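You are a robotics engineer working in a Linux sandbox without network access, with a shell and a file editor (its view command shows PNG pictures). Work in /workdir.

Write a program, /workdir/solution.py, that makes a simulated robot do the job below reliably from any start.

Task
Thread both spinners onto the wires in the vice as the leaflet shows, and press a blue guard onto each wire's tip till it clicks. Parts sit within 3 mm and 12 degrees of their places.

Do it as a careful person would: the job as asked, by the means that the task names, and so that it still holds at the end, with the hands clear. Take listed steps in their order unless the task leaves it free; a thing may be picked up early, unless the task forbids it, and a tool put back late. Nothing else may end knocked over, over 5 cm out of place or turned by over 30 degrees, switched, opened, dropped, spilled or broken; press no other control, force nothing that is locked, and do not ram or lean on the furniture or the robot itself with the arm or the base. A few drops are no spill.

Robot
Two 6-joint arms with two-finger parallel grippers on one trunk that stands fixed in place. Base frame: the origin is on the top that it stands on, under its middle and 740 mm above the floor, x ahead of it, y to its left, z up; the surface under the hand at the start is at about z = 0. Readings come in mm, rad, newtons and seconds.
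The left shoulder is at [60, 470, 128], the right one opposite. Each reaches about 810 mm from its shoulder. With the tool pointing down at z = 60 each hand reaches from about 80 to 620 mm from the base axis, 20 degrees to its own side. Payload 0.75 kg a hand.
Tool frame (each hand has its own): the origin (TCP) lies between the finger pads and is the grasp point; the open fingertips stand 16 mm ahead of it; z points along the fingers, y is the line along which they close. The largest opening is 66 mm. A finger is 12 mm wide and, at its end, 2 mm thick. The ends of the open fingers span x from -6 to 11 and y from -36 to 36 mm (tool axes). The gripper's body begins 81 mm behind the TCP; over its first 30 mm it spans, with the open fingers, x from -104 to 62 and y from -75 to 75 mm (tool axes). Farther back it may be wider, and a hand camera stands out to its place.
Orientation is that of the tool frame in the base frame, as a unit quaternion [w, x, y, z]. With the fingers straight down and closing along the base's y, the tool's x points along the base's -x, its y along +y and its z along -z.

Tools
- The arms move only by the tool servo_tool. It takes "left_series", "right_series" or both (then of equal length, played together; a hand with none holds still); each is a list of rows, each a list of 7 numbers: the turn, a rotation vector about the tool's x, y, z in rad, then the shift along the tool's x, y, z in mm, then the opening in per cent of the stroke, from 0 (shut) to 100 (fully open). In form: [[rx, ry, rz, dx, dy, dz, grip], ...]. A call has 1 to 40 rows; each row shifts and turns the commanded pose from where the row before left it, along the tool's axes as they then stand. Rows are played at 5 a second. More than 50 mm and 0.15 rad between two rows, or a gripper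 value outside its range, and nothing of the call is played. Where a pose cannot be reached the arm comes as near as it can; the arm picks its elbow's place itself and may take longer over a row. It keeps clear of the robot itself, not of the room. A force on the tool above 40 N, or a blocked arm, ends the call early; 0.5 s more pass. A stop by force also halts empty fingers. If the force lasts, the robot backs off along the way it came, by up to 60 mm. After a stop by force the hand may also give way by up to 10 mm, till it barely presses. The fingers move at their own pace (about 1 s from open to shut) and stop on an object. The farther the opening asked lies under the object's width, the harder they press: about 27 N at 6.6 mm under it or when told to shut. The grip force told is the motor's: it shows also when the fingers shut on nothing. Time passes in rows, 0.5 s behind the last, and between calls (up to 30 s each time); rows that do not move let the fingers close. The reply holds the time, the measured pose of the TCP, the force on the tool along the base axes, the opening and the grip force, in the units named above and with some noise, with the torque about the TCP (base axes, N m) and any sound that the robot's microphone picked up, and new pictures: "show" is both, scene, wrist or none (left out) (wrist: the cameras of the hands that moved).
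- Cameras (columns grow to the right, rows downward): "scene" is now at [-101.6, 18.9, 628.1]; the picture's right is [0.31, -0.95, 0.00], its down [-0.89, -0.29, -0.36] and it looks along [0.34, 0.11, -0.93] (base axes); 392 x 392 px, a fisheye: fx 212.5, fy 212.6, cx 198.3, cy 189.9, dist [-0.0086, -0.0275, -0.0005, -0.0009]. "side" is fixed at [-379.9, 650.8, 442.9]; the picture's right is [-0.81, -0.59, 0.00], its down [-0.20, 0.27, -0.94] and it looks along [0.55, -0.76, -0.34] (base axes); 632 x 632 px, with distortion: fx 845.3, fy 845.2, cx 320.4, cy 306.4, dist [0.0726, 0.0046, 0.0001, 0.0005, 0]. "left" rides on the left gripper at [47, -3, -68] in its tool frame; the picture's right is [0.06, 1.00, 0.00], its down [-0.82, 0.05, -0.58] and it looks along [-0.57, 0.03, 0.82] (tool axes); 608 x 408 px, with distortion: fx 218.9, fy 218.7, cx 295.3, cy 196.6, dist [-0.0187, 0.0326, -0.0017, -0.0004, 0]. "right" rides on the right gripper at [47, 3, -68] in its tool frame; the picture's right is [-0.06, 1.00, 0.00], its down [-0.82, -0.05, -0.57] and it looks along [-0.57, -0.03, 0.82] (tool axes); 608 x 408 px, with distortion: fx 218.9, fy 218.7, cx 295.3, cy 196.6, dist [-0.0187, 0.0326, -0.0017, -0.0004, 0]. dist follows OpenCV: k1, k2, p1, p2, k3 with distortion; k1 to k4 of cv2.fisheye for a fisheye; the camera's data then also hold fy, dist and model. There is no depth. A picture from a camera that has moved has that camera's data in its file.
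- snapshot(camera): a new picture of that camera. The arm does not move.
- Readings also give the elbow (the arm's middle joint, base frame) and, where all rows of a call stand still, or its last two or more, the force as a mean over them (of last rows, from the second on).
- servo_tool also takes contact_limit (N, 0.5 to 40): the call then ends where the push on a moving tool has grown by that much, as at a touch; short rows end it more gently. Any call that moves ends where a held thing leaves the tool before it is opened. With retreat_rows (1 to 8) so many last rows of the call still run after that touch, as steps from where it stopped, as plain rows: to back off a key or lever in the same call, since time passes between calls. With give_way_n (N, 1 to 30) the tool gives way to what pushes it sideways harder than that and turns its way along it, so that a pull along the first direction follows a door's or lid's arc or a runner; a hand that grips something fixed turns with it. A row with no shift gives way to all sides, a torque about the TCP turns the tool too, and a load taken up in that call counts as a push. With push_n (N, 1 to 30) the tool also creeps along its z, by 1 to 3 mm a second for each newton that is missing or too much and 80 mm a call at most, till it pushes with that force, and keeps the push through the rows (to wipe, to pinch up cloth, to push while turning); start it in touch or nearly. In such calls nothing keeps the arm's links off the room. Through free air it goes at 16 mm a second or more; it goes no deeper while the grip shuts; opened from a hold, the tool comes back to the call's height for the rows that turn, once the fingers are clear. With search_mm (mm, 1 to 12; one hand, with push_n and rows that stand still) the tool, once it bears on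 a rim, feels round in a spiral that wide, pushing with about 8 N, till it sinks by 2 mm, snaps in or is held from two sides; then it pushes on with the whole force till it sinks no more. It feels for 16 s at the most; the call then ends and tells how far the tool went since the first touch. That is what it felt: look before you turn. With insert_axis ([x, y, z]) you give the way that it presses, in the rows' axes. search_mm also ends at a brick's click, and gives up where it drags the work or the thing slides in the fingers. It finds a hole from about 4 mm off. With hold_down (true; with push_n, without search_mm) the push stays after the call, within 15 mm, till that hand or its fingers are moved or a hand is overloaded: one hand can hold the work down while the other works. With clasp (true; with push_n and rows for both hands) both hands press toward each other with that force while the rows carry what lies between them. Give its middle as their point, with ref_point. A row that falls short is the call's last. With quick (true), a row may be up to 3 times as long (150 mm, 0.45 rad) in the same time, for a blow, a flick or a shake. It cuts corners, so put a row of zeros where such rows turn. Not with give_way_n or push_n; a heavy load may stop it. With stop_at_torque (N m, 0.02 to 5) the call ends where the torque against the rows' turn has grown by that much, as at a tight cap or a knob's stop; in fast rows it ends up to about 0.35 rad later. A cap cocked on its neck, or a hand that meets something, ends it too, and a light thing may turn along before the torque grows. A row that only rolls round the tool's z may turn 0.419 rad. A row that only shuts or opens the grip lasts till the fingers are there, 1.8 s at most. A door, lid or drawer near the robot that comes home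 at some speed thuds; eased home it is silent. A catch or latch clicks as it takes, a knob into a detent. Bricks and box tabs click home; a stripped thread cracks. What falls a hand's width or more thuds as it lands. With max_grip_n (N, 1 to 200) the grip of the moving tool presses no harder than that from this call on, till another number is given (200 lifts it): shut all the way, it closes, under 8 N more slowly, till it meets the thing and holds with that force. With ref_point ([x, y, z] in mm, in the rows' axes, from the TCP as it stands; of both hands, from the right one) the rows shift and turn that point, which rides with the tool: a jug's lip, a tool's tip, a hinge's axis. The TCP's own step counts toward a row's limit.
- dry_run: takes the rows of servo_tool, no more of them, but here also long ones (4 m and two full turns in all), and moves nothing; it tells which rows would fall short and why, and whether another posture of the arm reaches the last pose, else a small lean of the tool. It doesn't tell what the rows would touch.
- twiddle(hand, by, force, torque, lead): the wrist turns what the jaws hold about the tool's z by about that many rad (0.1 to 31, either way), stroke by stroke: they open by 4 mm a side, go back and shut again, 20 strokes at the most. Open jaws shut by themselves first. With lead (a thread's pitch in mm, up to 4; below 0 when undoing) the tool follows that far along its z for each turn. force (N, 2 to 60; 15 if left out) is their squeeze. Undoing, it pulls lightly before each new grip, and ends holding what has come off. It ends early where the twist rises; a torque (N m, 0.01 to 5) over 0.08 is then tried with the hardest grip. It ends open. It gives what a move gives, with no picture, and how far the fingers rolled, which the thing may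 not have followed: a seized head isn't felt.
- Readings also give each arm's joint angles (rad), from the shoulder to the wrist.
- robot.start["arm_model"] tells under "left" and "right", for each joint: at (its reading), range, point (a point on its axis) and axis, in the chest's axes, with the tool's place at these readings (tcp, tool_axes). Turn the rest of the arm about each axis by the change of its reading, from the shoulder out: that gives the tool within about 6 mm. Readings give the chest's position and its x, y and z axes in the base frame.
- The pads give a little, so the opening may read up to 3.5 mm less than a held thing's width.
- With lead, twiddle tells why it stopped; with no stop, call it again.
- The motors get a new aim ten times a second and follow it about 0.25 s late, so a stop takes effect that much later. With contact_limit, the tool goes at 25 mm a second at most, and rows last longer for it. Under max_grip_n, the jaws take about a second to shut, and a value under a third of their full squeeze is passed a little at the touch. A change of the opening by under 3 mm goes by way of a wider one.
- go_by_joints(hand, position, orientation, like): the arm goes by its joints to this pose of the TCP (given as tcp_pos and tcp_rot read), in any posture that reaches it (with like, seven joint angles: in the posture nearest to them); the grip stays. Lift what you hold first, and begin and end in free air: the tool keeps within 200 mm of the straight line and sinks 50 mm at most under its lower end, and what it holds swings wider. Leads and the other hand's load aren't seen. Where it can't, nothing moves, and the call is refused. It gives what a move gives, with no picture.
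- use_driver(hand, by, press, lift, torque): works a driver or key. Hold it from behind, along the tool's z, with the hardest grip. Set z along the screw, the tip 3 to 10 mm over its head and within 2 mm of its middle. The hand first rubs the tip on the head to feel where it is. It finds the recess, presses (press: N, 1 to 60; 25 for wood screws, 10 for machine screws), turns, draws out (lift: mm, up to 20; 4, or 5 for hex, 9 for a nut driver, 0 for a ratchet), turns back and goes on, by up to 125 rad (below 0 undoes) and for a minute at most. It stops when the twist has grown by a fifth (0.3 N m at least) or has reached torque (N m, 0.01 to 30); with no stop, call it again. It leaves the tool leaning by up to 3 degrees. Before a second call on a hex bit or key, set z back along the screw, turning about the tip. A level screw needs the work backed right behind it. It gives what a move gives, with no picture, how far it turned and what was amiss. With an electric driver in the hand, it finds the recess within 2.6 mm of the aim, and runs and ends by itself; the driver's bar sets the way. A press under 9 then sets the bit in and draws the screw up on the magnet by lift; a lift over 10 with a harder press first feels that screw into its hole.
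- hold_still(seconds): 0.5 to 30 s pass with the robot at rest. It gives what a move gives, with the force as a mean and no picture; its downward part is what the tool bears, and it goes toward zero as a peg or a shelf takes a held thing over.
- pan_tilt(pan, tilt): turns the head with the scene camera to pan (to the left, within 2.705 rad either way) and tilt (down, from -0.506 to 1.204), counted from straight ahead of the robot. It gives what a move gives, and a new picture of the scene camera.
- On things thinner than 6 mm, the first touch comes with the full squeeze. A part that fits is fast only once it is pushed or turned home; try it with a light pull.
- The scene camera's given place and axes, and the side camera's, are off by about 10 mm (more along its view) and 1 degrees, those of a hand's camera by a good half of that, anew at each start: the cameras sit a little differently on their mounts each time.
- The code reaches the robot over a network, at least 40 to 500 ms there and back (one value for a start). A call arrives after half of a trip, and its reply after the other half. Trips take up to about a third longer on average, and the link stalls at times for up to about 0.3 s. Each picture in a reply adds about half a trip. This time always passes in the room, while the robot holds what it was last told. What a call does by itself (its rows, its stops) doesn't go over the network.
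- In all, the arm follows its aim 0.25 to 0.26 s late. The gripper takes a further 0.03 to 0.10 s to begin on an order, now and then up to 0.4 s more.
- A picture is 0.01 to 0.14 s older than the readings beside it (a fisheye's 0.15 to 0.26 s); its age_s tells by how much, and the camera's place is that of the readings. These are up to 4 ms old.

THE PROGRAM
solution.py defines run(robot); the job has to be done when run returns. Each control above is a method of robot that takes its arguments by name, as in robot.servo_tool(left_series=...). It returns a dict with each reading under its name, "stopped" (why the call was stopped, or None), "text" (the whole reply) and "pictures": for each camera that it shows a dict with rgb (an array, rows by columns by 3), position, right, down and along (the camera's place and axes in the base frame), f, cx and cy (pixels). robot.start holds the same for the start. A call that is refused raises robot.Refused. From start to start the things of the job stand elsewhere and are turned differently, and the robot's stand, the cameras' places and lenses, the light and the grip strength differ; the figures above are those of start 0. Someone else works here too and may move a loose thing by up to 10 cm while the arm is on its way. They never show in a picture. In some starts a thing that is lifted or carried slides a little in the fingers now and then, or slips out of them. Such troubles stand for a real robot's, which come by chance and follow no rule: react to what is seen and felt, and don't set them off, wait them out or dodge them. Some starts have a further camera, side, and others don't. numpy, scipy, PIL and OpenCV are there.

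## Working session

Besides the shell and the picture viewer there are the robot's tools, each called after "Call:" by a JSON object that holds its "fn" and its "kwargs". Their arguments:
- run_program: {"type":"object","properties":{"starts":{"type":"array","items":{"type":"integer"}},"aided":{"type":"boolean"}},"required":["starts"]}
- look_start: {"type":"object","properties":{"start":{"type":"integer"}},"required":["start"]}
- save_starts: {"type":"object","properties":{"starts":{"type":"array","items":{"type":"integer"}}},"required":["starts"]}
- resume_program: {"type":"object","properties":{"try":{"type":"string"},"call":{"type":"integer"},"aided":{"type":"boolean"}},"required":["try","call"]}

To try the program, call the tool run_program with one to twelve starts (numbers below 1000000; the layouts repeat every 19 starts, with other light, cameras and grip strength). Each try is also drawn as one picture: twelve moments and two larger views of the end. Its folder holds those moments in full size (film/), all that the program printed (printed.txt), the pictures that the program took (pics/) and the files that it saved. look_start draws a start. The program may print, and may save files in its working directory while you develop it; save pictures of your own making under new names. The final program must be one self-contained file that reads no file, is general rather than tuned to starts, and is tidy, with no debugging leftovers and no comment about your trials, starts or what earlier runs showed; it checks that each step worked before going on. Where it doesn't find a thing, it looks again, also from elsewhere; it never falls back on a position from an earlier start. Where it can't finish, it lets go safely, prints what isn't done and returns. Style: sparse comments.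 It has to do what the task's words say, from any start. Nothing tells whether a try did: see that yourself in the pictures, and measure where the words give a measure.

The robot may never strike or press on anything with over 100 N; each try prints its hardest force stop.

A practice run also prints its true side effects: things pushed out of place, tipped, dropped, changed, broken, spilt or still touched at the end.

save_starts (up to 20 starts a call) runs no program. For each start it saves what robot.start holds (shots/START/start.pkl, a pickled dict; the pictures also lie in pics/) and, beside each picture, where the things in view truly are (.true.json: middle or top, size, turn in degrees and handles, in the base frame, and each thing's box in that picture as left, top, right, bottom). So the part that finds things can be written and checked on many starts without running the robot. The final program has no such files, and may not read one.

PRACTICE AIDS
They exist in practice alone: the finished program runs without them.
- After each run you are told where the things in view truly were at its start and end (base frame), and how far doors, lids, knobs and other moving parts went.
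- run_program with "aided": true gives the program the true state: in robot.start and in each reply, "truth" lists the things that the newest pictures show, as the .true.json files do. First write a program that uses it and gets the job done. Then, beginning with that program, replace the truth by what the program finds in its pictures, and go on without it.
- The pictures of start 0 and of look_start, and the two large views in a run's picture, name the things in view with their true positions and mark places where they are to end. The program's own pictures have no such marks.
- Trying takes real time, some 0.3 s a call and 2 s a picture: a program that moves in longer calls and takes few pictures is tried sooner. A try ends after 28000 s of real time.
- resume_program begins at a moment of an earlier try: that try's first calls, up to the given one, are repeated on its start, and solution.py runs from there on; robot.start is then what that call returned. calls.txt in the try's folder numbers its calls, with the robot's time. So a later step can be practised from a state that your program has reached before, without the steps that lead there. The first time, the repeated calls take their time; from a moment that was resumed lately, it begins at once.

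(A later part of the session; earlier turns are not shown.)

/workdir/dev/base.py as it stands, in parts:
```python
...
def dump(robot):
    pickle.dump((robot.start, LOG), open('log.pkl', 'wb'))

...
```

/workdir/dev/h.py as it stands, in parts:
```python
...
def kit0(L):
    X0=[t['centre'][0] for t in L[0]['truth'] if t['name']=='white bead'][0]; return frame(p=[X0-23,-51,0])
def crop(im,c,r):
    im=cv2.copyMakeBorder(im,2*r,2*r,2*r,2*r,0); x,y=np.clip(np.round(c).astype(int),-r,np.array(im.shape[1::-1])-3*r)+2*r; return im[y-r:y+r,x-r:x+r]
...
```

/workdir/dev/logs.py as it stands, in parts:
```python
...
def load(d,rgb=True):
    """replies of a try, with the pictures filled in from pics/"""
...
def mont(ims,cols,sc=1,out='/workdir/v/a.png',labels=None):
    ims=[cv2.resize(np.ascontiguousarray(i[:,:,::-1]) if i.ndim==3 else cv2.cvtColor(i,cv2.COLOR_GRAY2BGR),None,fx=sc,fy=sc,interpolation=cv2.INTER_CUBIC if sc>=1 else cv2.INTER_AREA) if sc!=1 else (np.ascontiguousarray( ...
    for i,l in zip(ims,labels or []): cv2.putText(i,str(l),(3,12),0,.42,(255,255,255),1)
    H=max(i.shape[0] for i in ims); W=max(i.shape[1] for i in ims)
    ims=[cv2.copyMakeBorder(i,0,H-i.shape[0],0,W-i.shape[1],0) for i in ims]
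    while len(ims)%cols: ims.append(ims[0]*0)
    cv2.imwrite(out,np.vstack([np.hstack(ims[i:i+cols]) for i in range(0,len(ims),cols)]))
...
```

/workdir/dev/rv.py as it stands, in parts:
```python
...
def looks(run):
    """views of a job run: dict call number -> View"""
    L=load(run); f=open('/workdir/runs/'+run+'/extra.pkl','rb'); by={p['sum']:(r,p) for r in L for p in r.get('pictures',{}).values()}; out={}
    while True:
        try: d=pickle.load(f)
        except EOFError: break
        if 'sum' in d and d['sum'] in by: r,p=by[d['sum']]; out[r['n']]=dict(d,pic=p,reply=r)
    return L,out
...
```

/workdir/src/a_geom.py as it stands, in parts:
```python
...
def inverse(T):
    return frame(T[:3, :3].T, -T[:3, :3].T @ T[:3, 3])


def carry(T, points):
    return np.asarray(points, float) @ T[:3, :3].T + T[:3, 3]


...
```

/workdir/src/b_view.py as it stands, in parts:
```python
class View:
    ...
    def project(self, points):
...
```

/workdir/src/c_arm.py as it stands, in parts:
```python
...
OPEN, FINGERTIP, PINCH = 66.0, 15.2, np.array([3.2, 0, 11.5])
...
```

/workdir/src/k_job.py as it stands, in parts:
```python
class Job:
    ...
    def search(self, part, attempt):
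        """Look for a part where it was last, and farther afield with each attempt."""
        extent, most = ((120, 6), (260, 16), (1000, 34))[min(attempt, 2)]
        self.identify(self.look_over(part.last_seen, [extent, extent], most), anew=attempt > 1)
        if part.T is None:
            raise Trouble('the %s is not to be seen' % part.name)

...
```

Call:
{"fn": "run_program", "kwargs": {"starts": [416,408,300,303,399,403], "aided": true}}

```text
start 416: the program ran to its end; ended at 764 s after 316 calls; force stops 0; side effects: none; picture: runs/036_start416/film.png
truly, at the start (base frame, mm): red sleeve middle [230.0, -385.0, 9.0], turned -99.0 degrees; black bead middle [243.0, 149.0, 22.0], turned -90.0 degrees; brass spinner body middle [144.0, 86.0, 22.0], turned 8.0 degrees; yellow bead middle [295.0, 89.0, 22.0], turned -90.0 degrees; brass bell weight middle [133.0, -166.0, 16.0], turned 46.0 degrees; red bead middle [191.0, 149.0, 22.0], turned -90.0 degrees; silver twin blade middle [319.0, -126.0, 15.0], turned 132.0 degrees; red bead middle [295.0, 209.0, 22.0], turned -90.0 degrees; green sleeve middle [99.0, -267.0, 9.0], turned 23.0 degrees; white bead middle [243.0, 89.0, 22.0], turned -90.0 degrees; silver spinner body middle [362.0, -318.0, 10.0], turned -46.0 degrees; orange bead middle [295.0, 149.0, 22.0], turned -90.0 degrees; yellow bead middle [191.0, 89.0, 22.0], turned -90.0 degrees; brass twin blade middle [354.0, 9.0, 6.0], turned 34.0 degrees; black bead middle [243.0, 209.0, 22.0], turned -90.0 degrees; blue tip guard middle [245.0, -149.0, 17.0], turned -26.0 degrees
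truly, at the end (base frame, mm): red sleeve middle [171.0, -1.0, 76.0], turned -121.0 degrees; black bead middle [170.0, -1.0, 90.0], turned 14.0 degrees; brass spinner body middle [170.0, -1.0, 108.0], turned -124.0 degrees; yellow bead middle [295.0, 89.0, 22.0], turned -90.0 degrees; brass bell weight middle [133.0, -166.0, 16.0], turned 46.0 degrees; red bead middle [191.0, 149.0, 22.0], turned -90.0 degrees; silver twin blade middle [319.0, -126.0, 15.0], turned 132.0 degrees; red bead middle [295.0, 209.0, 22.0], turned -90.0 degrees; green sleeve middle [170.0, -100.0, 76.0], turned -113.0 degrees; white bead middle [243.0, 89.0, 22.0], turned -90.0 degrees; silver spinner body middle [170.0, -101.0, 95.0], turned 84.0 degrees; orange bead middle [295.0, 149.0, 22.0], turned -90.0 degrees; yellow bead middle [191.0, 89.0, 22.0], turned -90.0 degrees; brass twin blade middle [354.0, 9.0, 6.0], turned 34.0 degrees; black bead middle [243.0, 209.0, 22.0], turned -90.0 degrees; blue tip guard middle [245.0, -149.0, 17.0], turned -26.0 degrees

start 408: the program ran to its end; ended at 725 s after 298 calls; force stops 0; side effects: none; picture: runs/036_start408/film.png
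truly, at the start (base frame, mm): red sleeve middle [191.0, -297.0, 5.0], turned 68.0 degrees; black bead middle [343.0, 149.0, 22.0], turned -90.0 degrees; brass spinner body middle [439.0, -368.0, 13.0], turned -53.0 degrees; yellow bead middle [395.0, 89.0, 22.0], turned -90.0 degrees; brass bell weight middle [295.0, -220.0, 16.0], turned 176.0 degrees; red bead middle [291.0, 149.0, 22.0], turned -90.0 degrees; silver twin blade middle [295.0, -359.0, 15.0], turned -178.0 degrees; red bead middle [395.0, 209.0, 22.0], turned -90.0 degrees; green sleeve middle [369.0, -97.0, 18.0], turned -163.0 degrees; white bead middle [343.0, 89.0, 22.0], turned -90.0 degrees; silver spinner body middle [192.0, -79.0, 10.0], turned 59.0 degrees; orange bead middle [395.0, 149.0, 22.0], turned -90.0 degrees; yellow bead middle [291.0, 89.0, 22.0], turned -90.0 degrees; brass twin blade middle [456.0, -204.0, 6.0], turned 94.0 degrees; black bead middle [343.0, 209.0, 22.0], turned -90.0 degrees; blue tip guard middle [206.0, -15.0, 6.0], turned 90.0 degrees
truly, at the end (base frame, mm): red sleeve middle [270.0, -1.0, 76.0], turned 13.0 degrees; black bead middle [343.0, 149.0, 22.0], turned -90.0 degrees; brass spinner body middle [439.0, -368.0, 13.0], turned -53.0 degrees; yellow bead middle [395.0, 89.0, 22.0], turned -90.0 degrees; brass bell weight middle [270.0, -1.0, 102.0], turned 128.0 degrees; red bead middle [291.0, 149.0, 22.0], turned -90.0 degrees; silver twin blade middle [295.0, -359.0, 15.0], turned -178.0 degrees; red bead middle [395.0, 209.0, 22.0], turned -90.0 degrees; green sleeve middle [270.0, -100.0, 76.0], turned 104.0 degrees; white bead middle [343.0, 89.0, 22.0], turned -90.0 degrees; silver spinner body middle [271.0, -101.0, 95.0], turned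 95.0 degrees; orange bead middle [395.0, 149.0, 22.0], turned -90.0 degrees; yellow bead middle [291.0, 89.0, 22.0], turned -90.0 degrees; brass twin blade middle [456.0, -204.0, 6.0], turned 94.0 degrees; black bead middle [271.0, -1.0, 90.0], turned 49.0 degrees; blue tip guard middle [206.0, -15.0, 6.0], turned 90.0 degrees

start 300: the program ran to its end; ended at 793 s after 348 calls; force stops 0; side effects: none; picture: runs/036_start300/film.png
truly, at the start (base frame, mm): red sleeve middle [176.0, -318.0, 18.0], turned 64.0 degrees; black bead middle [293.0, 149.0, 22.0], turned -90.0 degrees; brass spinner body middle [441.0, -212.0, 13.0], turned 25.0 degrees; yellow bead middle [345.0, 89.0, 22.0], turned -90.0 degrees; brass bell weight middle [260.0, -162.0, 16.0], turned -23.0 degrees; red bead middle [241.0, 149.0, 22.0], turned -90.0 degrees; silver twin blade middle [212.0, -272.0, 15.0], turned 23.0 degrees; red bead middle [345.0, 209.0, 22.0], turned -90.0 degrees; green sleeve middle [360.0, -67.0, 18.0], turned 53.0 degrees; white bead middle [293.0, 89.0, 22.0], turned -90.0 degrees; silver spinner body middle [393.0, -73.0, 10.0], turned -77.0 degrees; orange bead middle [345.0, 149.0, 22.0], turned -90.0 degrees; yellow bead middle [241.0, 89.0, 22.0], turned -90.0 degrees; brass twin blade middle [426.0, -142.0, 6.0], turned 30.0 degrees; black bead middle [293.0, 209.0, 22.0], turned -90.0 degrees; blue tip guard middle [173.0, 212.0, 17.0], turned 60.0 degrees
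truly, at the end (base frame, mm): red sleeve middle [220.0, -1.0, 76.0], turned 154.0 degrees; black bead middle [293.0, 149.0, 22.0], turned -90.0 degrees; brass spinner body middle [441.0, -212.0, 13.0], turned 25.0 degrees; yellow bead middle [345.0, 89.0, 22.0], turned -90.0 degrees; brass bell weight middle [220.0, -1.0, 92.0], turned -172.0 degrees; red bead middle [241.0, 149.0, 22.0], turned -90.0 degrees; silver twin blade middle [212.0, -272.0, 15.0], turned 23.0 degrees; red bead middle [345.0, 209.0, 22.0], turned -90.0 degrees; green sleeve middle [220.0, -100.0, 76.0], turned -138.0 degrees; white bead middle [293.0, 89.0, 22.0], turned -90.0 degrees; silver spinner body middle [220.0, -100.0, 95.0], turned -12.0 degrees; orange bead middle [220.0, -101.0, 110.0], turned 114.0 degrees; yellow bead middle [241.0, 89.0, 22.0], turned -90.0 degrees; brass twin blade middle [426.0, -142.0, 6.0], turned 30.0 degrees; black bead middle [293.0, 209.0, 22.0], turned -90.0 degrees; blue tip guard middle [220.0, -101.0, 173.0], turned -83.0 degrees

start 303: the program ran to its end; ended at 936 s after 362 calls; force stops 0; side effects: none; picture: runs/036_start303/film.png
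truly, at the start (base frame, mm): red sleeve middle [391.0, -237.0, 9.0], turned -85.0 degrees; black bead middle [243.0, 149.0, 22.0], turned -90.0 degrees; brass spinner body middle [363.0, 11.0, 13.0], turned 134.0 degrees; yellow bead middle [295.0, 89.0, 22.0], turned -90.0 degrees; brass bell weight middle [372.0, -327.0, 7.0], turned 124.0 degrees; red bead middle [191.0, 149.0, 22.0], turned -90.0 degrees; silver twin blade middle [296.0, 16.0, 15.0], turned -99.0 degrees; red bead middle [295.0, 209.0, 22.0], turned -90.0 degrees; green sleeve middle [290.0, -59.0, 18.0], turned 124.0 degrees; white bead middle [243.0, 89.0, 22.0], turned -90.0 degrees; silver spinner body middle [383.0, 57.0, 10.0], turned 110.0 degrees; orange bead middle [295.0, 149.0, 22.0], turned -90.0 degrees; yellow bead middle [191.0, 89.0, 22.0], turned -90.0 degrees; brass twin blade middle [190.0, -375.0, 6.0], turned 156.0 degrees; black bead middle [243.0, 209.0, 22.0], turned -90.0 degrees; blue tip guard middle [367.0, -107.0, 8.0], turned 152.0 degrees
truly, at the end (base frame, mm): red sleeve middle [171.0, -1.0, 76.0], turned 98.0 degrees; black bead middle [170.0, -1.0, 90.0], turned 77.0 degrees; brass spinner body middle [363.0, 11.0, 13.0], turned 134.0 degrees; yellow bead middle [295.0, 89.0, 22.0], turned -90.0 degrees; brass bell weight middle [86.0, -422.0, 7.0], turned -5.0 degrees; red bead middle [191.0, 149.0, 22.0], turned -90.0 degrees; silver twin blade middle [296.0, 16.0, 15.0], turned -99.0 degrees; red bead middle [295.0, 209.0, 22.0], turned -90.0 degrees; green sleeve middle [170.0, -101.0, 76.0], turned -142.0 degrees; white bead middle [243.0, 89.0, 22.0], turned -90.0 degrees; silver spinner body middle [417.0, -150.0, 10.0], turned 28.0 degrees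; orange bead middle [295.0, 149.0, 22.0], turned -90.0 degrees; yellow bead middle [191.0, 89.0, 22.0], turned -90.0 degrees; brass twin blade middle [190.0, -375.0, 6.0], turned 156.0 degrees; black bead middle [243.0, 209.0, 22.0], turned -90.0 degrees; blue tip guard middle [170.0, -101.0, 173.0], turned 134.0 degrees

start 399: the program ran to its end; ended at 1904 s after 951 calls; force stops 0; side effects: none; picture: runs/036_start399/film.png
truly, at the start (base frame, mm): red sleeve middle [92.0, 95.0, 18.0], turned 121.0 degrees; black bead middle [193.0, 149.0, 22.0], turned -90.0 degrees; brass spinner body middle [90.0, -188.0, 22.0], turned -41.0 degrees; yellow bead middle [245.0, 89.0, 22.0], turned -90.0 degrees; brass bell weight middle [185.0, -85.0, 16.0], turned 139.0 degrees; red bead middle [141.0, 149.0, 22.0], turned -90.0 degrees; silver twin blade middle [39.0, -214.0, 6.0], turned -9.0 degrees; red bead middle [245.0, 209.0, 22.0], turned -90.0 degrees; green sleeve middle [337.0, -97.0, 9.0], turned 81.0 degrees; white bead middle [193.0, 89.0, 22.0], turned -90.0 degrees; silver spinner body middle [155.0, -230.0, 19.0], turned 57.0 degrees; orange bead middle [245.0, 149.0, 22.0], turned -90.0 degrees; yellow bead middle [141.0, 89.0, 22.0], turned -90.0 degrees; brass twin blade middle [285.0, -190.0, 6.0], turned -106.0 degrees; black bead middle [193.0, 209.0, 22.0], turned -90.0 degrees; blue tip guard middle [151.0, 268.0, 8.0], turned -160.0 degrees
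truly, at the end (base frame, mm): red sleeve middle [121.0, -16.0, 76.0], turned 86.0 degrees; black bead middle [193.0, 149.0, 22.0], turned -90.0 degrees; brass spinner body middle [121.0, -16.0, 98.0], turned -139.0 degrees; yellow bead middle [245.0, 89.0, 22.0], turned -90.0 degrees; brass bell weight middle [185.0, -85.0, 16.0], turned 139.0 degrees; red bead middle [141.0, 149.0, 22.0], turned -90.0 degrees; silver twin blade middle [122.0, -17.0, 117.0], turned 98.0 degrees; red bead middle [245.0, 209.0, 22.0], turned -90.0 degrees; green sleeve middle [126.0, -116.0, 76.0], turned 174.0 degrees; white bead middle [126.0, -116.0, 90.0], turned 162.0 degrees; silver spinner body middle [155.0, -230.0, 19.0], turned 57.0 degrees; orange bead middle [245.0, 149.0, 22.0], turned -90.0 degrees; yellow bead middle [141.0, 89.0, 22.0], turned -90.0 degrees; brass twin blade middle [285.0, -190.0, 6.0], turned -106.0 degrees; black bead middle [193.0, 209.0, 22.0], turned -90.0 degrees; blue tip guard middle [151.0, 268.0, 8.0], turned -160.0 degrees

start 403: the program ran to its end; ended at 710 s after 298 calls; force stops 0; side effects: none; picture: runs/036_start403/film.png
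truly, at the start (base frame, mm): red sleeve middle [343.0, -227.0, 9.0], turned 168.0 degrees; black bead middle [243.0, 149.0, 22.0], turned -90.0 degrees; brass spinner body middle [255.0, -339.0, 22.0], turned 124.0 degrees; yellow bead middle [295.0, 89.0, 22.0], turned -90.0 degrees; brass bell weight middle [135.0, -183.0, 16.0], turned -160.0 degrees; red bead middle [191.0, 149.0, 22.0], turned -90.0 degrees; silver twin blade middle [186.0, -351.0, 15.0], turned -97.0 degrees; red bead middle [295.0, 209.0, 22.0], turned -90.0 degrees; green sleeve middle [94.0, -99.0, 9.0], turned 122.0 degrees; white bead middle [243.0, 89.0, 22.0], turned -90.0 degrees; silver spinner body middle [323.0, 26.0, 19.0], turned -33.0 degrees; orange bead middle [295.0, 149.0, 22.0], turned -90.0 degrees; yellow bead middle [191.0, 89.0, 22.0], turned -90.0 degrees; brass twin blade middle [256.0, -235.0, 15.0], turned 129.0 degrees; black bead middle [243.0, 209.0, 22.0], turned -90.0 degrees; blue tip guard middle [351.0, -85.0, 8.0], turned 158.0 degrees
truly, at the end (base frame, mm): red sleeve middle [170.0, -1.0, 76.0], turned -89.0 degrees; black bead middle [170.0, -1.0, 90.0], turned 105.0 degrees; brass spinner body middle [170.0, -2.0, 108.0], turned -17.0 degrees; yellow bead middle [295.0, 89.0, 22.0], turned -90.0 degrees; brass bell weight middle [135.0, -183.0, 16.0], turned -160.0 degrees; red bead middle [191.0, 149.0, 22.0], turned -90.0 degrees; silver twin blade middle [186.0, -351.0, 15.0], turned -97.0 degrees; red bead middle [295.0, 209.0, 22.0], turned -90.0 degrees; green sleeve middle [170.0, -101.0, 76.0], turned 171.0 degrees; white bead middle [243.0, 89.0, 22.0], turned -90.0 degrees; silver spinner body middle [170.0, -101.0, 95.0], turned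 -158.0 degrees; orange bead middle [295.0, 149.0, 22.0], turned -90.0 degrees; yellow bead middle [191.0, 89.0, 22.0], turned -90.0 degrees; brass twin blade middle [256.0, -235.0, 15.0], turned 129.0 degrees; black bead middle [243.0, 209.0, 22.0], turned -90.0 degrees; blue tip guard middle [351.0, -85.0, 8.0], turned 158.0 degrees
```

```bash
cd /workdir; cp data/keep/solution_031.py solution.py; cp -r src data/keep/src_run036; for s in 416 408 300 303 403 399; do echo "== $s"; grep -E "INJECT|TROUBLE|GAVE|DONE|CRASH|placing|!!|PICK" runs/036_start$s/notes.txt | grep -v "left the" | cut -c1-150 | awk '/PICK/{next}1' | head -48; done
```

```text
== 416
48 t118 INJECT plate red sleeve [ -51.48 -363.86 9.01] base [ 169.99 -416.67 8.55] gap 8.48
91 t213 DONE red sleeve
102 t239 INJECT leaflet green sleeve [186.02 6.26 9.02] base [410.35 -48.4 8.57] gap 3.15
145 t343 DONE green sleeve
170 t407 DONE black bead
179 t429 INJECT plate brass body [-99.1 427.84 13.06] base [128.51 375.37 14.32] gap 6.38
188 t452  placing: left hand out of reach, approached as far as the arm can: row 1 (row 1: the arm would meet the robot's body; short by 4.0 mm and 0.
219 t522 DONE brass body
232 t560 INJECT leaflet silver body [ 178.48 -199.31 10.06] base [ 401.23 -253.91 9.22] gap 2.59
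270 t663 DONE silver body
281 t686 INJECT plate blue guard [ -51.23 -379.96 8.02] base [ 170.12 -432.77 7.53] gap 2.10
311 t752 !! None [heard: snap]
315 t759 DONE blue guard
== 408
61 t167 DONE red sleeve
70 t188 INJECT plate green sleeve [-213.29 -307.27 9.03] base [ 107.73 -357.64 8.6 ] gap 6.26
108 t279 DONE green sleeve
131 t333 DONE black bead
143 t370 INJECT plate silver body [-148.15 -371.93 10.02] base [ 173.52 -421.63 9.62] gap 5.75
178 t450 DONE silver body
186 t469 INJECT plate brass bell [-154.82 -367.05 6.58] base [ 166.8 -416.83 6.17] gap 2.39
249 t602 DONE brass bell
258 t624 INJECT leaflet blue guard [198.56 -5.28 8.01] base [516.51 -51.51 7.64] gap 1.19
293 t714 !! None [heard: snap]
297 t723 DONE blue guard
== 300
47 t112 INJECT plate red sleeve [-152.62 -306.27 9.02] base [ 115.31 -360.28 9.11] gap 9.67
79 t186 DONE red sleeve
88 t202 INJECT plate green sleeve [-100.77 -371.56 9.03] base [ 167.39 -425.38 9.09] gap 0.79
125 t287 DONE green sleeve
140 t320 INJECT plate silver body [-249.92 -294.5 10.02] base [ 17.96 -348.86 10.19] gap 12.21
178 t411 DONE silver body
204 t474 TROUBLE the orange bead missed the wire
218 t503 TROUBLE the orange bead missed the wire
253 t589 DONE orange bead
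261 t609 INJECT plate brass bell [-170.66 -300.38 6.6 ] base [ 97.24 -354.45 6.71] gap 4.80
302 t698 DONE brass bell
311 t720 INJECT plate blue guard [-141.53 421.78 8.02] base [123.78 367.81 8.24] gap 9.36
343 t782 !! None [heard: snap]
347 t789 DONE blue guard
== 303
47 t117 INJECT plate red sleeve [ -48.4 -387.39 9.04] base [ 174.4 -436.46 9.18] gap 7.32
79 t193 DONE red sleeve
91 t222 INJECT plate green sleeve [ -50.61 -373.82 9.03] base [ 172.12 -422.9  9.15] gap 5.78
127 t309 DONE green sleeve
137 t332 INJECT leaflet black bead [194.77 114.64 5. ] base [415.01 66.8 4.78] gap 4.83
201 t512 DONE black bead
217 t563 INJECT leaflet silver body [195.84 -99.52 10.04] base [ 417.17 -147.35 9.95] gap 3.22
237 t620 TROUBLE the silver body is no longer where it was
255 t680 TROUBLE the silver body is no longer where it was
255 t680 GAVE UP silver body
266 t710 INJECT plate brass bell [ -47.63 -378.08 6.57] base [ 175.12 -427.14 6.7 ] gap 4.36
284 t755 TROUBLE the brass bell is no longer where it was
300 t789 TROUBLE the brass bell is not to be seen
300 t789 GAVE UP brass bell
316 t827 INJECT plate blue guard [-135.7 404.06 8.05] base [ 83.08 354.54 7.69] gap 7.43
356 t924 !! None [heard: snap]
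361 t932 DONE blue guard
== 403
47 t113 INJECT leaflet red sleeve [ 160.83 -138.38 9.03] base [ 382.89 -184.46 8.74] gap 2.22
81 t197 DONE red sleeve
90 t220 INJECT leaflet green sleeve [ 163.48 -105.43 9.01] base [ 385.03 -151.48 8.73] gap 1.26
125 t305 DONE green sleeve
146 t357 DONE black bead
155 t375 INJECT leaflet brass body [ 157.06 -159.99 13.02] base [ 379.46 -206.13 12.73] gap 2.99
190 t459 DONE brass body
202 t489 INJECT plate silver body [-125.7 -307.73 10.01] base [ 99.02 -358.24 9.96] gap 2.81
218 t528 TROUBLE the silver body is no longer where it was
253 t613 DONE silver body
262 t634 INJECT plate blue guard [ -53.54 -375.87 8.02] base [ 172.22 -425.25 7.89] gap 4.27
293 t699 !! None [heard: snap]
297 t705 DONE blue guard
== 399
47 t119 INJECT plate red sleeve [-64.95 414.73 9.01] base [106.11 362.87 9.48] gap 1.35
81 t192 DONE red sleeve
90 t212 INJECT plate green sleeve [ -7.3 -353.02 9.03] base [ 159.8 -405.17 9.12] gap 9.37
133 t306 DONE green sleeve
150 t352 DONE white bead
151 t359 TROUBLE the brass body is no longer where it was
191 t456 DONE brass body
203 t492 INJECT leaflet silver blade [ 176.06 -105.12 6.04] base [ 344.43 -158.21 5.92] gap 2.69
237 t568 DONE silver blade
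247 t590 INJECT plate blue guard [-63.34 411.51 8.01] base [107.7 359.65 8.47] gap 3.81
278 t662 TROUBLE the blue guard missed the wire
316 t724 TROUBLE the blue guard did not click
320 t732 TROUBLE the blue guard has shifted in the fingers
368 t823 TROUBLE the blue guard did not click
397 t866 TROUBLE the blue guard did not click
407 t893 TROUBLE the blue guard missed the wire
456 t988 TROUBLE the blue guard did not click
484 t1028 TROUBLE the blue guard did not click
520 t1093 TROUBLE the blue guard did not click
570 t1192 TROUBLE the blue guard did not click
598 t1233 TROUBLE the blue guard did not click
607 t1258 TROUBLE the blue guard missed the wire
655 t1349 TROUBLE the blue guard did not click
685 t1394 TROUBLE the blue guard did not click
698 t1429 TROUBLE the blue guard missed the wire
749 t1530 TROUBLE the blue guard did not click
782 t1582 TROUBLE the blue guard did not click
792 t1609 TROUBLE the blue guard missed the wire
844 t1706 TROUBLE the blue guard did not click
872 t1746 TROUBLE the blue guard did not click
893 t1790 TROUBLE the blue guard did not click
941 t1878 TROUBLE the blue guard did not click
943 t1883 GAVE UP the blue guard could not be put on the short wire
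```

```bash
cd /workdir; export OMP_NUM_THREADS=1 OPENBLAS_NUM_THREADS=1; awk '$1>=238 && $1<=372' runs/036_start399/notes.txt | grep -v approach | cut -c1-150 | head -120; python3 - <<'E'
from dev.h import *
L=load('036_start399',False); last={}
for r in L:
    for t in r.get('truth') or []:
        if t['name'] in('blue tip guard','green sleeve') and r['n']>236:
            c=np.array(t['centre']); k=(round(t['tilt']/25),c[2]>100) if 'guard' in t['name'] else tuple((c/3).round())
            if last.get(t['name'])!=k: print(r['n'],t['name'][:5],c,t['tilt'],end=' | ')
            last[t['name']]=k
E
```

```text
240 t580 recheck blue guard 0.97 [-0.12 0.02 0.02 -0. -0. 0. ] 37
240 t580  rest blue guard [[0.98 0] [0.98 0] [0.72 179] [0.54 133]]
240 t580 inspect blue guard 0.98 [-0.11 0.08 0.18 -0. -0. -0. ]
240 t580 recheck blue guard 0.97 [-0.12 0.02 0.02 -0. -0. 0. ] 37
242 t583 recheck blue guard 0.90 [-0.17 -0.04 0.12 -0. -0. -0. ] 43
243 t585 down [ -0.1 -0.61 -16.41] [-0.11 0.75 1.22 0.01 -0. -0. ]
245 t587 shut 11.50 12.00 [-0.39 1.32 0.78 0.01 -0. 0. ]
247 t590 INJECT plate blue guard [-63.34 411.51 8.01] base [107.7 359.65 8.47] gap 3.81
254 t606 TROUBLE left the blue guard at the plate
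261 t621 found [[blue guard [-63. 411. 8.]]]
261 t621 PICK blue guard left lean 40.00 cost 0.31 25.97 0 True
262 t626 recheck blue guard 0.82 [ 0.33 -0.23 0.01 0. 0. 0. ] 14
262 t626  rest blue guard [[0.82 0] [0.81 0] [0.65 179] [0.52 98]]
262 t626 inspect blue guard 0.82 [ 0.2 -0.09 -0.21 -0. 0. 0. ]
262 t626 recheck blue guard 0.82 [ 0.33 -0.23 0.01 0. 0. 0. ] 14
265 t632 recheck blue guard 0.85 [ 0.17 0.16 0.2 -0.01 0. 0. ] 7
266 t634 down [ -1.05 7.48 -14.31] [-0.73 -1.23 0.9 -0. -0. -0. ]
268 t636 shut 11.30 11.97 [-0.81 -1.17 0.56 -0. 0. -0. ]
271 t647 held blue guard 0.85 [-0.32 0.12 -0.58 -0. -0.01 -0. ] 189
276 t657 held blue guard 0.86 [-0.32 0.12 -0.58 -0. -0.01 -0. ] 184
276 t657 over tip [-0.7 0.23 3.6 ]
277 t660  force [-0.40 -0.40 5.00]
277 t660 held blue guard 0.86 [-0.33 0.12 -0.56 -0. -0.01 -0. ] 184
277 t660 entered [-1.18 -1.12 -0.63]
278 t662  force [0.40 1.60 6.10]
278 t662 held blue guard 0.90 [-0.04 0.14 0.45 -0.01 0.09 -0.01] 179
278 t662 entered [-1. -3.66 -2.1 ]
278 t662 TROUBLE the blue guard missed the wire
281 t666 held blue guard 0.90 [-0.04 0.12 0.43 -0.01 0.09 -0.01] 185
282 t668 held blue guard 0.86 [-0.3 0.1 -0.68 -0.01 -0.05 -0.01] 190
289 t684 held blue guard 0.88 [-0.04 0.13 0.51 -0.01 0.09 -0. ] 139
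289 t684 over tip [-1.7 -1.12 4.44]
295 t697 held blue guard 0.88 [ 0.01 0.13 0.33 -0.01 0.09 -0. ] 189
295 t697 over tip [0.02 0.52 5.3 ]
296 t700  force [-1.40 0.50 1.10]
296 t700 held blue guard 0.89 [-0. 0.14 0.36 -0.01 0.09 -0. ] 178
296 t700 entered [-1.22 -0.13 -6.24]
297 t701 PRESS [ 1.09 0.44 -2.15] [-50.86 -50.56 175.12] [0.70 -1.40 2.60] 11.30
298 t702 PRESS [ 1.23 0.82 -3.57] [-51. -50.97 174.05] [1.50 -2.40 7.20] 11.30
299 t703 PRESS [ 1.35 0.85 -6.13] [-51.14 -51.06 174.19] [0.50 0.90 6.40] 11.30
300 t704 PRESS [ 1.25 0.95 -7.15] [-51.07 -51.19 172.77] [1.20 -1.70 9.20] 11.30
301 t706 PRESS [ 1.32 1.19 -9.56] [-51.14 -51.44 172.68] [0.20 2.70 10.30] 11.30
302 t707 PRESS [ 1.46 1.3 -11.98] [-51.28 -51.6 172.65] [0.30 4.60 11.30] 11.30
303 t708 PRESS [ 1.37 1.26 -14.43] [-51.18 -51.57 172.6 ] [2.10 2.20 14.40] 11.30
304 t709 PRESS [ 1.45 1.28 -16.81] [-51.22 -51.67 172.53] [0.50 3.40 13.60] 11.30
305 t711 PRESS [ 1.8 1.62 -18.94] [-51.58 -52.02 172.18] [1.80 1.50 16.70] 11.30
306 t712 PRESS [ 1.82 1.92 -21.2 ] [-51.61 -52.36 171.96] [0.60 2.00 17.20] 11.00
307 t713 PRESS [ 2.06 2.18 -23.27] [-51.85 -52.66 171.57] [0.70 3.90 16.70] 11.20
308 t714 PRESS [ 3.32 2.98 -24.27] [-53.12 -53.49 170.12] [1.00 1.80 19.20] 11.30
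309 t716 PRESS [ 3.83 4.64 -24.08] [-53.62 -55.18 167.45] [0.00 1.10 18.30] 11.30
310 t717 PRESS [ 5.92 4.95 -10.45] [-55.73 -55.31 151.15] [-0.30 -4.70 11.60] 8.50
311 t718 PRESS [ 5.76 5.01 -11.56] [-55.56 -55.38 149.77] [-0.90 -3.80 9.30] 8.40
312 t719 PRESS [ 5.86 4.85 -11.73] [-55.66 -55.22 147.43] [-0.20 -5.00 11.20] 8.40
313 t720 PRESS [ 5.84 5.04 -12.69] [-55.63 -55.4 145.88] [0.20 -1.80 9.30] 8.40
314 t722 PRESS [ 6.17 5.01 -13.2 ] [-55.99 -55.35 143.91] [-0.60 -4.10 11.20] 8.40
315 t723 PRESS [ 6.04 5.27 -12.97] [-55.85 -55.64 141.2 ] [-0.50 -4.20 12.00] 8.10
316 t724 PRESS [ 6.13 5.25 -13.96] [-55.93 -55.63 139.69] [-0.40 -3.20 10.80] 8.10
316 t724 TROUBLE the blue guard did not click
319 t729 held blue guard 0.36 [-1.79 -0.04 -0.95 0. 0.06 0. ] 152
319 t729  SLID 0.48 0.06 [-0.77 0.38 -6.79 0. -0.64 -0.01]
320 t732 held blue guard 0.39 [ 0.3 -0.24 -0.48 0. 0.02 0.01] 10
320 t732  SLID 0.62 0.20 [ 3.58 -0.32 -6.07 0.01 0.26 0.02]
320 t732 TROUBLE the blue guard has shifted in the fingers
322 t734 held blue guard 0.67 [ 0.32 -0.05 -0.51 0. 0. 0.01] 10
322 t734 SET DOWN blue guard [58. 40. 18.5] 0.64
328 t751 PICK blue guard left lean 48.00 cost 0.17 25.99 0 True
330 t753 recheck blue guard 0.58 [-3.3 4.88 -0.02 -0. -0. 0.02] 63
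332 t761  rest blue guard [[0.81 97] [0.81 97] [0.80 98] [0.68 91]]
332 t761  rest blue guard [[0.81 97] [0.81 97] [0.81 97] [0.80 97]]
332 t761 inspect blue guard 0.81 [-3.29 4.86 -2.5 -0.7 1.68 0.61]
332 t761 PICK blue guard right lean 87.65 cost 0.84 25.96 0 True
334 t769 recheck blue guard 0.87 [ 0.43 0.03 -0.07 -0. -0. -0.01] 73
337 t774 recheck blue guard 0.73 [ 0. 0.6 -0.32 -0. -0. -0. ] 66
338 t776 down [ 0.82 0.58 -13.63] [ 0.14 2.03 0.07 0. -0. -0. ]
340 t778 shut 11.30 11.96 [ 0.79 2.63 -0.52 0. -0. -0. ]
343 t788 held blue guard 0.60 [-0.32 -0.05 0.66 0. 0.1 0. ] 25
347 t796 held blue guard 0.59 [-0.31 -0.02 0.5 0. 0.13 -0. ] 58
347 t796 over tip [-0.29 0.18 4.53]
348 t799  force [0.40 0.20 1.90]
348 t799 held blue guard 0.59 [-0.28 -0.02 0.51 -0. 0.13 -0.01] 73
348 t799 entered [ 0.03 0.48 -5.35]
349 t800 PRESS [-0.55 -1.09 0.43] [-49.03 -49.36 173.19] [1.00 0.30 2.90] 11.30
350 t801 PRESS [-0.6 -1.1 0.97] [-49. -49.36 170.14] [0.40 1.90 2.60] 11.30
351 t803 PRESS [ 0.39 -0.23 -0.04] [-50. -50.24 168.66] [1.10 1.80 3.00] 11.30
352 t804 PRESS [ 0.22 -0.29 0.04] [-49.84 -50.19 166.08] [0.10 0.90 2.80] 11.30
353 t805 PRESS [ 0.05 -0.37 -0.44] [-49.67 -50.11 164.06] [-0.50 2.00 2.50] 11.30
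354 t806 PRESS [ 0.35 -0.06 0.67] [-49.97 -50.42 160.45] [-0.60 0.70 2.90] 11.30
355 t807 PRESS [-0.05 -0.38 0.82] [-49.53 -50.08 157.82] [0.10 0.20 2.70] 11.30
356 t809 PRESS [0.38 0.2 1.78] [-49.98 -50.67 154.34] [1.10 1.00 1.80] 11.30
357 t810 PRESS [-0.13 -0.11 1.81] [-49.45 -50.34 151.81] [1.20 -0.30 3.30] 11.30
358 t811 PRESS [0.42 0.07 1.74] [-50.02 -50.53 149.38] [0.50 0.00 2.90] 11.30
359 t812 PRESS [0.68 0.46 2.02] [-50.28 -50.93 146.61] [0.90 0.70 2.80] 11.30
360 t814 PRESS [0.14 0.06 1.7 ] [-49.72 -50.51 144.43] [1.00 0.40 2.20] 11.30
361 t815 PRESS [-0.12 -0.07 2.48] [-49.45 -50.37 141.14] [0.90 0.60 2.20] 11.30
362 t816 PRESS [-0.43 -0.46 2.21] [-49.12 -49.97 138.92] [1.00 1.20 1.80] 11.30
363 t817 PRESS [-0.05 -0.26 2.63] [-49.52 -50.18 136. ] [0.10 1.00 2.70] 11.30
364 t818 PRESS [-0.08 -0.31 2.99] [-49.48 -50.13 133.12] [0.30 -0.30 2.20] 11.30
365 t820 PRESS [-0.06 -0.4 3.16] [-49.52 -50.05 130.46] [-0.30 -0.40 2.70] 11.30
366 t821 PRESS [-0.31 -0.51 2.92] [-49.26 -49.94 128.2 ] [0.10 -0.70 2.10] 11.30
367 t822 PRESS [-0.73 -0.87 2.8 ] [-48.83 -49.56 125.83] [0.60 -0.60 1.80] 11.30
368 t823 PRESS [-0.36 -0.67 3.09] [-49.19 -49.76 123.03] [1.50 0.30 2.50] 11.30
368 t823 TROUBLE the blue guard did not click
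371 t829 held blue guard 0.58 [-0.34 -0.05 0.67 0. 0.12 0. ] 32
371 t829  SLID 0.71 0.06 [ 0.08 -0.03 -0.1 0. 0.23 0. ]
372 t831 held blue guard 0.79 [ 0.04 -0.02 -0.05 0. -0.01 0. ] 120
237 green [ 121. -101.   76.] 0 | 237 blue  [151. 268.   8.] 0 | 318 green [ 126. -117.   76.] 0 | 
```

```bash
cd /workdir; export OMP_NUM_THREADS=1 OPENBLAS_NUM_THREADS=1; mkdir -p data/k399 && cp runs/036_start399/pics/{2[6-9],3[0-2]}* data/k399/; python3 - <<'E'
from dev.rv import *
import re
L,D=looks('036_start399')
for r in L[262:335]:
    for t in r.get('truth') or []:
        if t['name']=='blue tip guard' and t['centre'][2]>30: print(r['n'],t['centre'],t['tilt'],t['yaw'])
print([t['name'] for t in L[296]['truth']])
ims=[];lab=[]
for n in (276,277,278,281,282,289,295,296,319,320):
    v=mk(D[n]); im=v.rgb.astype(np.uint8).copy(); c=v.project(carry(v.tool,PINCH))
    im=cv2.resize(crop(im,c,50),None,fx=3,fy=3,interpolation=cv2.INTER_CUBIC)
    for z in (173.3,150,120):
        p=(v.project(np.array([-50,-50,z]))-np.round(c)+50.5)*3; cv2.circle(im,tuple(p.astype(int).tolist()),3 if z>170 else 1,(0,255,0),1)
    ims.append(im);lab.append(n)
mont(ims,5,labels=lab)
rows=[]
for f in sorted(glob.glob('runs/0[23]*/notes.txt')):
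    cur=[];hand=lean=None
    for l in open(f):
        m=re.search(r'PICK blue guard (\w+) lean ([-\d.]+)',l)
        if m: hand,lean=m.group(1),float(m.group(2))
        if 'entered' in l: cur=[]; click=False; ent=[float(x) for x in re.findall(r'-?\d+\.?\d*',l.split('entered')[1])]
        if 'snap' in l: click=True
        if 'PRESS' in l:
            cur.append([float(x) for x in re.findall(r'-?\d+\.?\d*',l.split('PRESS')[1])])
            if click:
                a=np.array(cur); tip=193 if a[0,4]>0 else 173.3
                rows.append((len(cur),-a[:,2].min(),a[:,8].max(),np.hypot(*(a[-1,3:5]-a[0,3:5])),np.hypot(a[-1,3]+50,abs(a[-1,4])-50),a[-1,5]-tip,np.hypot(*ent[:2]),lean,hand=='left',tip<180)); click=False
R=np.array(rows,float); print(len(R))
for i,n in enumerate('steps lead force drift off dz entoff'.split()): print(n,np.percentile(R[:,i],[0,5,25,50,75,90,97,100]))
print('left&short',(R[:,8]*R[:,9]).sum()); print(R[np.argsort(-R[:,0])[:8]])
E
```

```text
['red sleeve', 'black bead', 'brass spinner body', 'yellow bead', 'brass bell weight', 'red bead', 'silver twin blade', 'red bead', 'green sleeve', 'white bead', 'silver spinner body', 'orange bead', 'yellow bead', 'brass twin blade', 'black bead', 'blue tip guard']
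109
steps [1. 2. 2. 4. 5. 6. 7. 9.]
lead [ 1.37  2.34  4.65  9.   12.35 13.97 16.83 22.39]
force [ 8.   10.06 11.   11.8  12.5  13.   13.9  14.9 ]
drift [0.   0.05 0.34 0.49 0.62 0.73 0.84 0.96]
off [0.03 0.11 0.26 0.46 0.63 0.75 0.94 1.34]
dz [-1.18 -0.31  0.45  0.85  1.15  1.47  1.94  2.44]
entoff [0.03 0.1  0.23 0.39 0.58 0.8  0.87 1.25]
left&short 15.0
[[ 9.   22.39 12.9   0.66  0.11  1.13  0.57 16.    1.    1.  ]
 [ 9.   21.53 12.5   0.63  0.28  0.68  0.56 24.    1.    1.  ]
 [ 9.   20.92 10.5   0.79  0.7   0.95  0.45 24.    1.    1.  ]
 [ 7.   16.69 12.9   0.31  0.47  1.09  0.84 32.    1.    1.  ]
 [ 7.   16.88 12.6   0.52  0.6   0.76  0.21 32.    1.    1.  ]
 [ 7.   13.42 12.1   0.44  0.53 -1.06  0.17 73.03  0.    0.  ]
 [ 7.   15.26 14.9   0.17  0.62  0.79  0.26 16.    0.    0.  ]
 [ 6.   13.01 14.1   0.69  0.41 -0.06  0.68 16.    1.    0.  ]]
```

View /workdir/v/a.png

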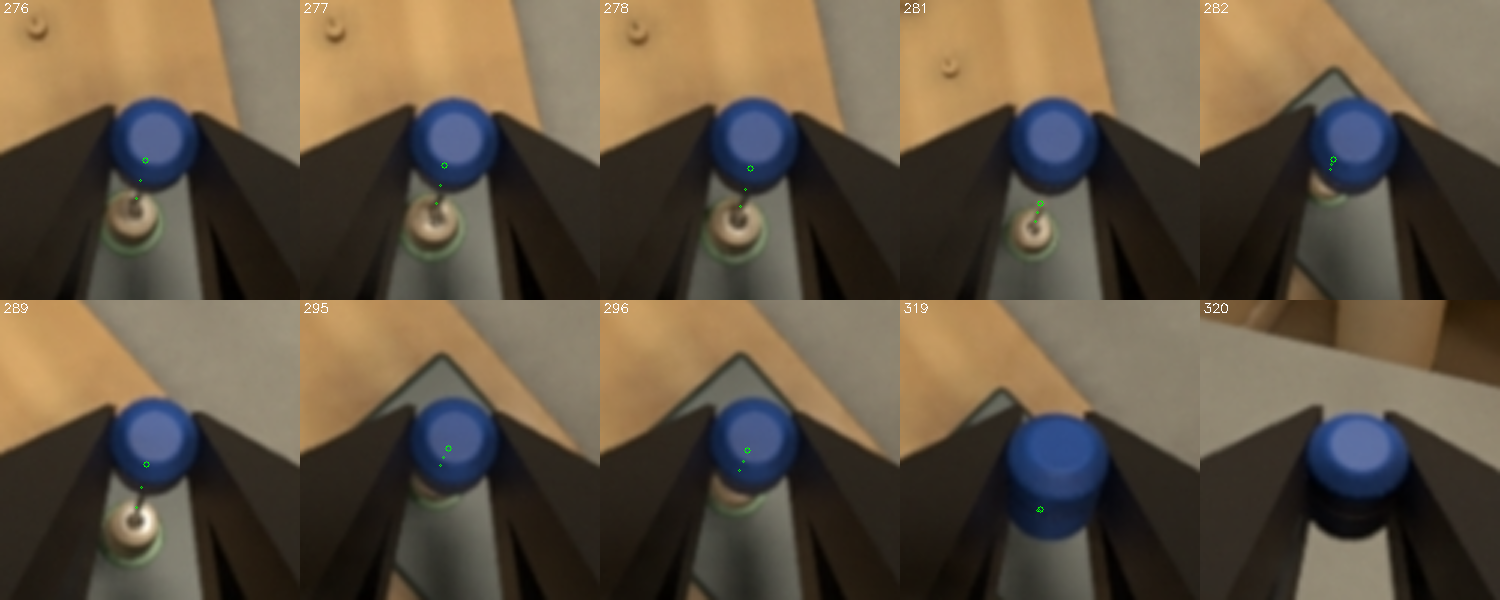

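```bash
cd /workdir; export OMP_NUM_THREADS=1 OPENBLAS_NUM_THREADS=1; cat > dev/tilt.py <<'E'
from dev.h import *
import re
num=lambda s:[float(x) for x in re.findall(r'-?\d+\.?\d*(?:e-?\d+)?',s)]
rows=[]
for f in sorted(glob.glob('runs/0[23]*/notes.txt')):
    run=f.split('/')[1]
    if int(run[:3])<23: continue
    L=load(run,False); K=inverse(kit0(L)); cur=None; slid=0
    X={}; g=open('runs/%s/extra.pkl'%run,'rb')
    while True:
        try: d=pickle.load(g); X[d['n']]=d
        except EOFError: break
    for l in open(f):
        n=int(l.split()[0]) if l[0].isdigit() else 0
        m=re.search(r'PICK (\w+ \w+) (\w+) lean ([-\d.]+)',l)
        if m: name,hand,lean=m.group(1),m.group(2),float(m.group(3)); slid=0; k=0
        if ' held ' in l and 'thing' not in l and 'back' not in l: held=num(l.split(name)[1]) if name in l else None
        if 'SLID' in l: slid=1
        if 'over tip' in l:
            t=[t for t in L[n].get('truth') or [] if t['name'].split()[0]==name.split()[0] and name.split()[1] in t['name'] and np.linalg.norm(carry(K,t['centre'])-carry(X[n]['tool'],PINCH))<15]
            cur=dict(run=run,n=n,name=name,hand=hand,lean=lean,held=held,miss=np.array(num(l.split('tip')[1])),slid=slid,truth=t[0] if t else None,K=K,tool=X[n]['tool'],ent=[],k=k)
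        if 'entered' in l:
            if not cur['ent']: rows.append(cur); k+=1
            cur['ent'].append(num(l.split('entered')[1]))
        if 'missed the wire' in l: cur['missed']=1
pickle.dump(rows,open('data/tilt.pkl','wb'))
for kind in ('guard','sleeve','body','bell','blade','bead'):
  for up in (1,0):
    R=[r for r in rows if kind in r['name'] and r['truth'] and not r['slid'] and r['k']==0 and (r['lean']<50)==up]
    if len(R)<3: continue
    t=np.array([min(r['truth']['tilt'],180-r['truth']['tilt']) for r in R]); e=np.degrees([np.hypot(r['held'][4],r['held'][5]) for r in R])
    print(kind,'upright' if up else 'lying',len(R),'true tilt',np.percentile(t,[50,90,97,100]),'est dev',np.percentile(e,[50,90,97,100]),'corr %.2f'%np.corrcoef(t,e)[0,1],'missed',sum('missed' in r for r in R),'| true where est>3:',t[e>3])
E
python3 -m dev.tilt
```

```text
guard upright 40 true tilt [1.5 2.  3.  3. ] est dev [1.45 2.36 3.05 3.49] corr 0.21 missed 0 | true where est>3: [2 0]
guard lying 7 true tilt [3.   6.2  7.46 8.  ] est dev [4.62 5.84 6.57 6.88] corr -0.65 missed 0 | true where est>3: [1 2 3 3]
sleeve upright 89 true tilt [1. 1. 2. 3.] est dev [1.15 1.81 2.29 3.24] corr 0.36 missed 0 | true where est>3: [3]
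sleeve lying 13 true tilt [1.  1.8 2.  2. ] est dev [1.72 3.22 3.44 3.44] corr 0.18 missed 0 | true where est>3: [1 1]
body upright 68 true tilt [1.  2.3 3.  5. ] est dev [1.15 2.38 2.92 4.05] corr 0.51 missed 0 | true where est>3: [1 2]
body lying 10 true tilt [1.   1.1  1.73 2.  ] est dev [0.57 1.27 2.03 2.36] corr 0.03 missed 0 | true where est>3: []
bell upright 39 true tilt [1. 3. 3. 4.] est dev [1.28 2.46 3.41 3.49] corr 0.42 missed 0 | true where est>3: [3 1]
bell lying 8 true tilt [3. 4. 4. 4.] est dev [2.01 3.78 4.34 4.58] corr -0.13 missed 0 | true where est>3: [4 0]
blade upright 81 true tilt [1. 1. 1. 2.] est dev [0.81 1.62 1.96 2.43] corr 0.12 missed 0 | true where est>3: []
blade lying 6 true tilt [1.  3.  3.7 4. ] est dev [0.98 2.89 2.91 2.92] corr 0.74 missed 0 | true where est>3: []
bead upright 279 true tilt [1. 2. 3. 8.] est dev [1.15 2.29 2.86 4.9 ] corr 0.61 missed 1 | true where est>3: [3 4 3 3 4 8 3]
bead lying 3 true tilt [ 3.    9.4  10.52 11.  ] est dev [0.57 1.56 1.74 1.81] corr -0.60 missed 0 | true where est>3: []
```

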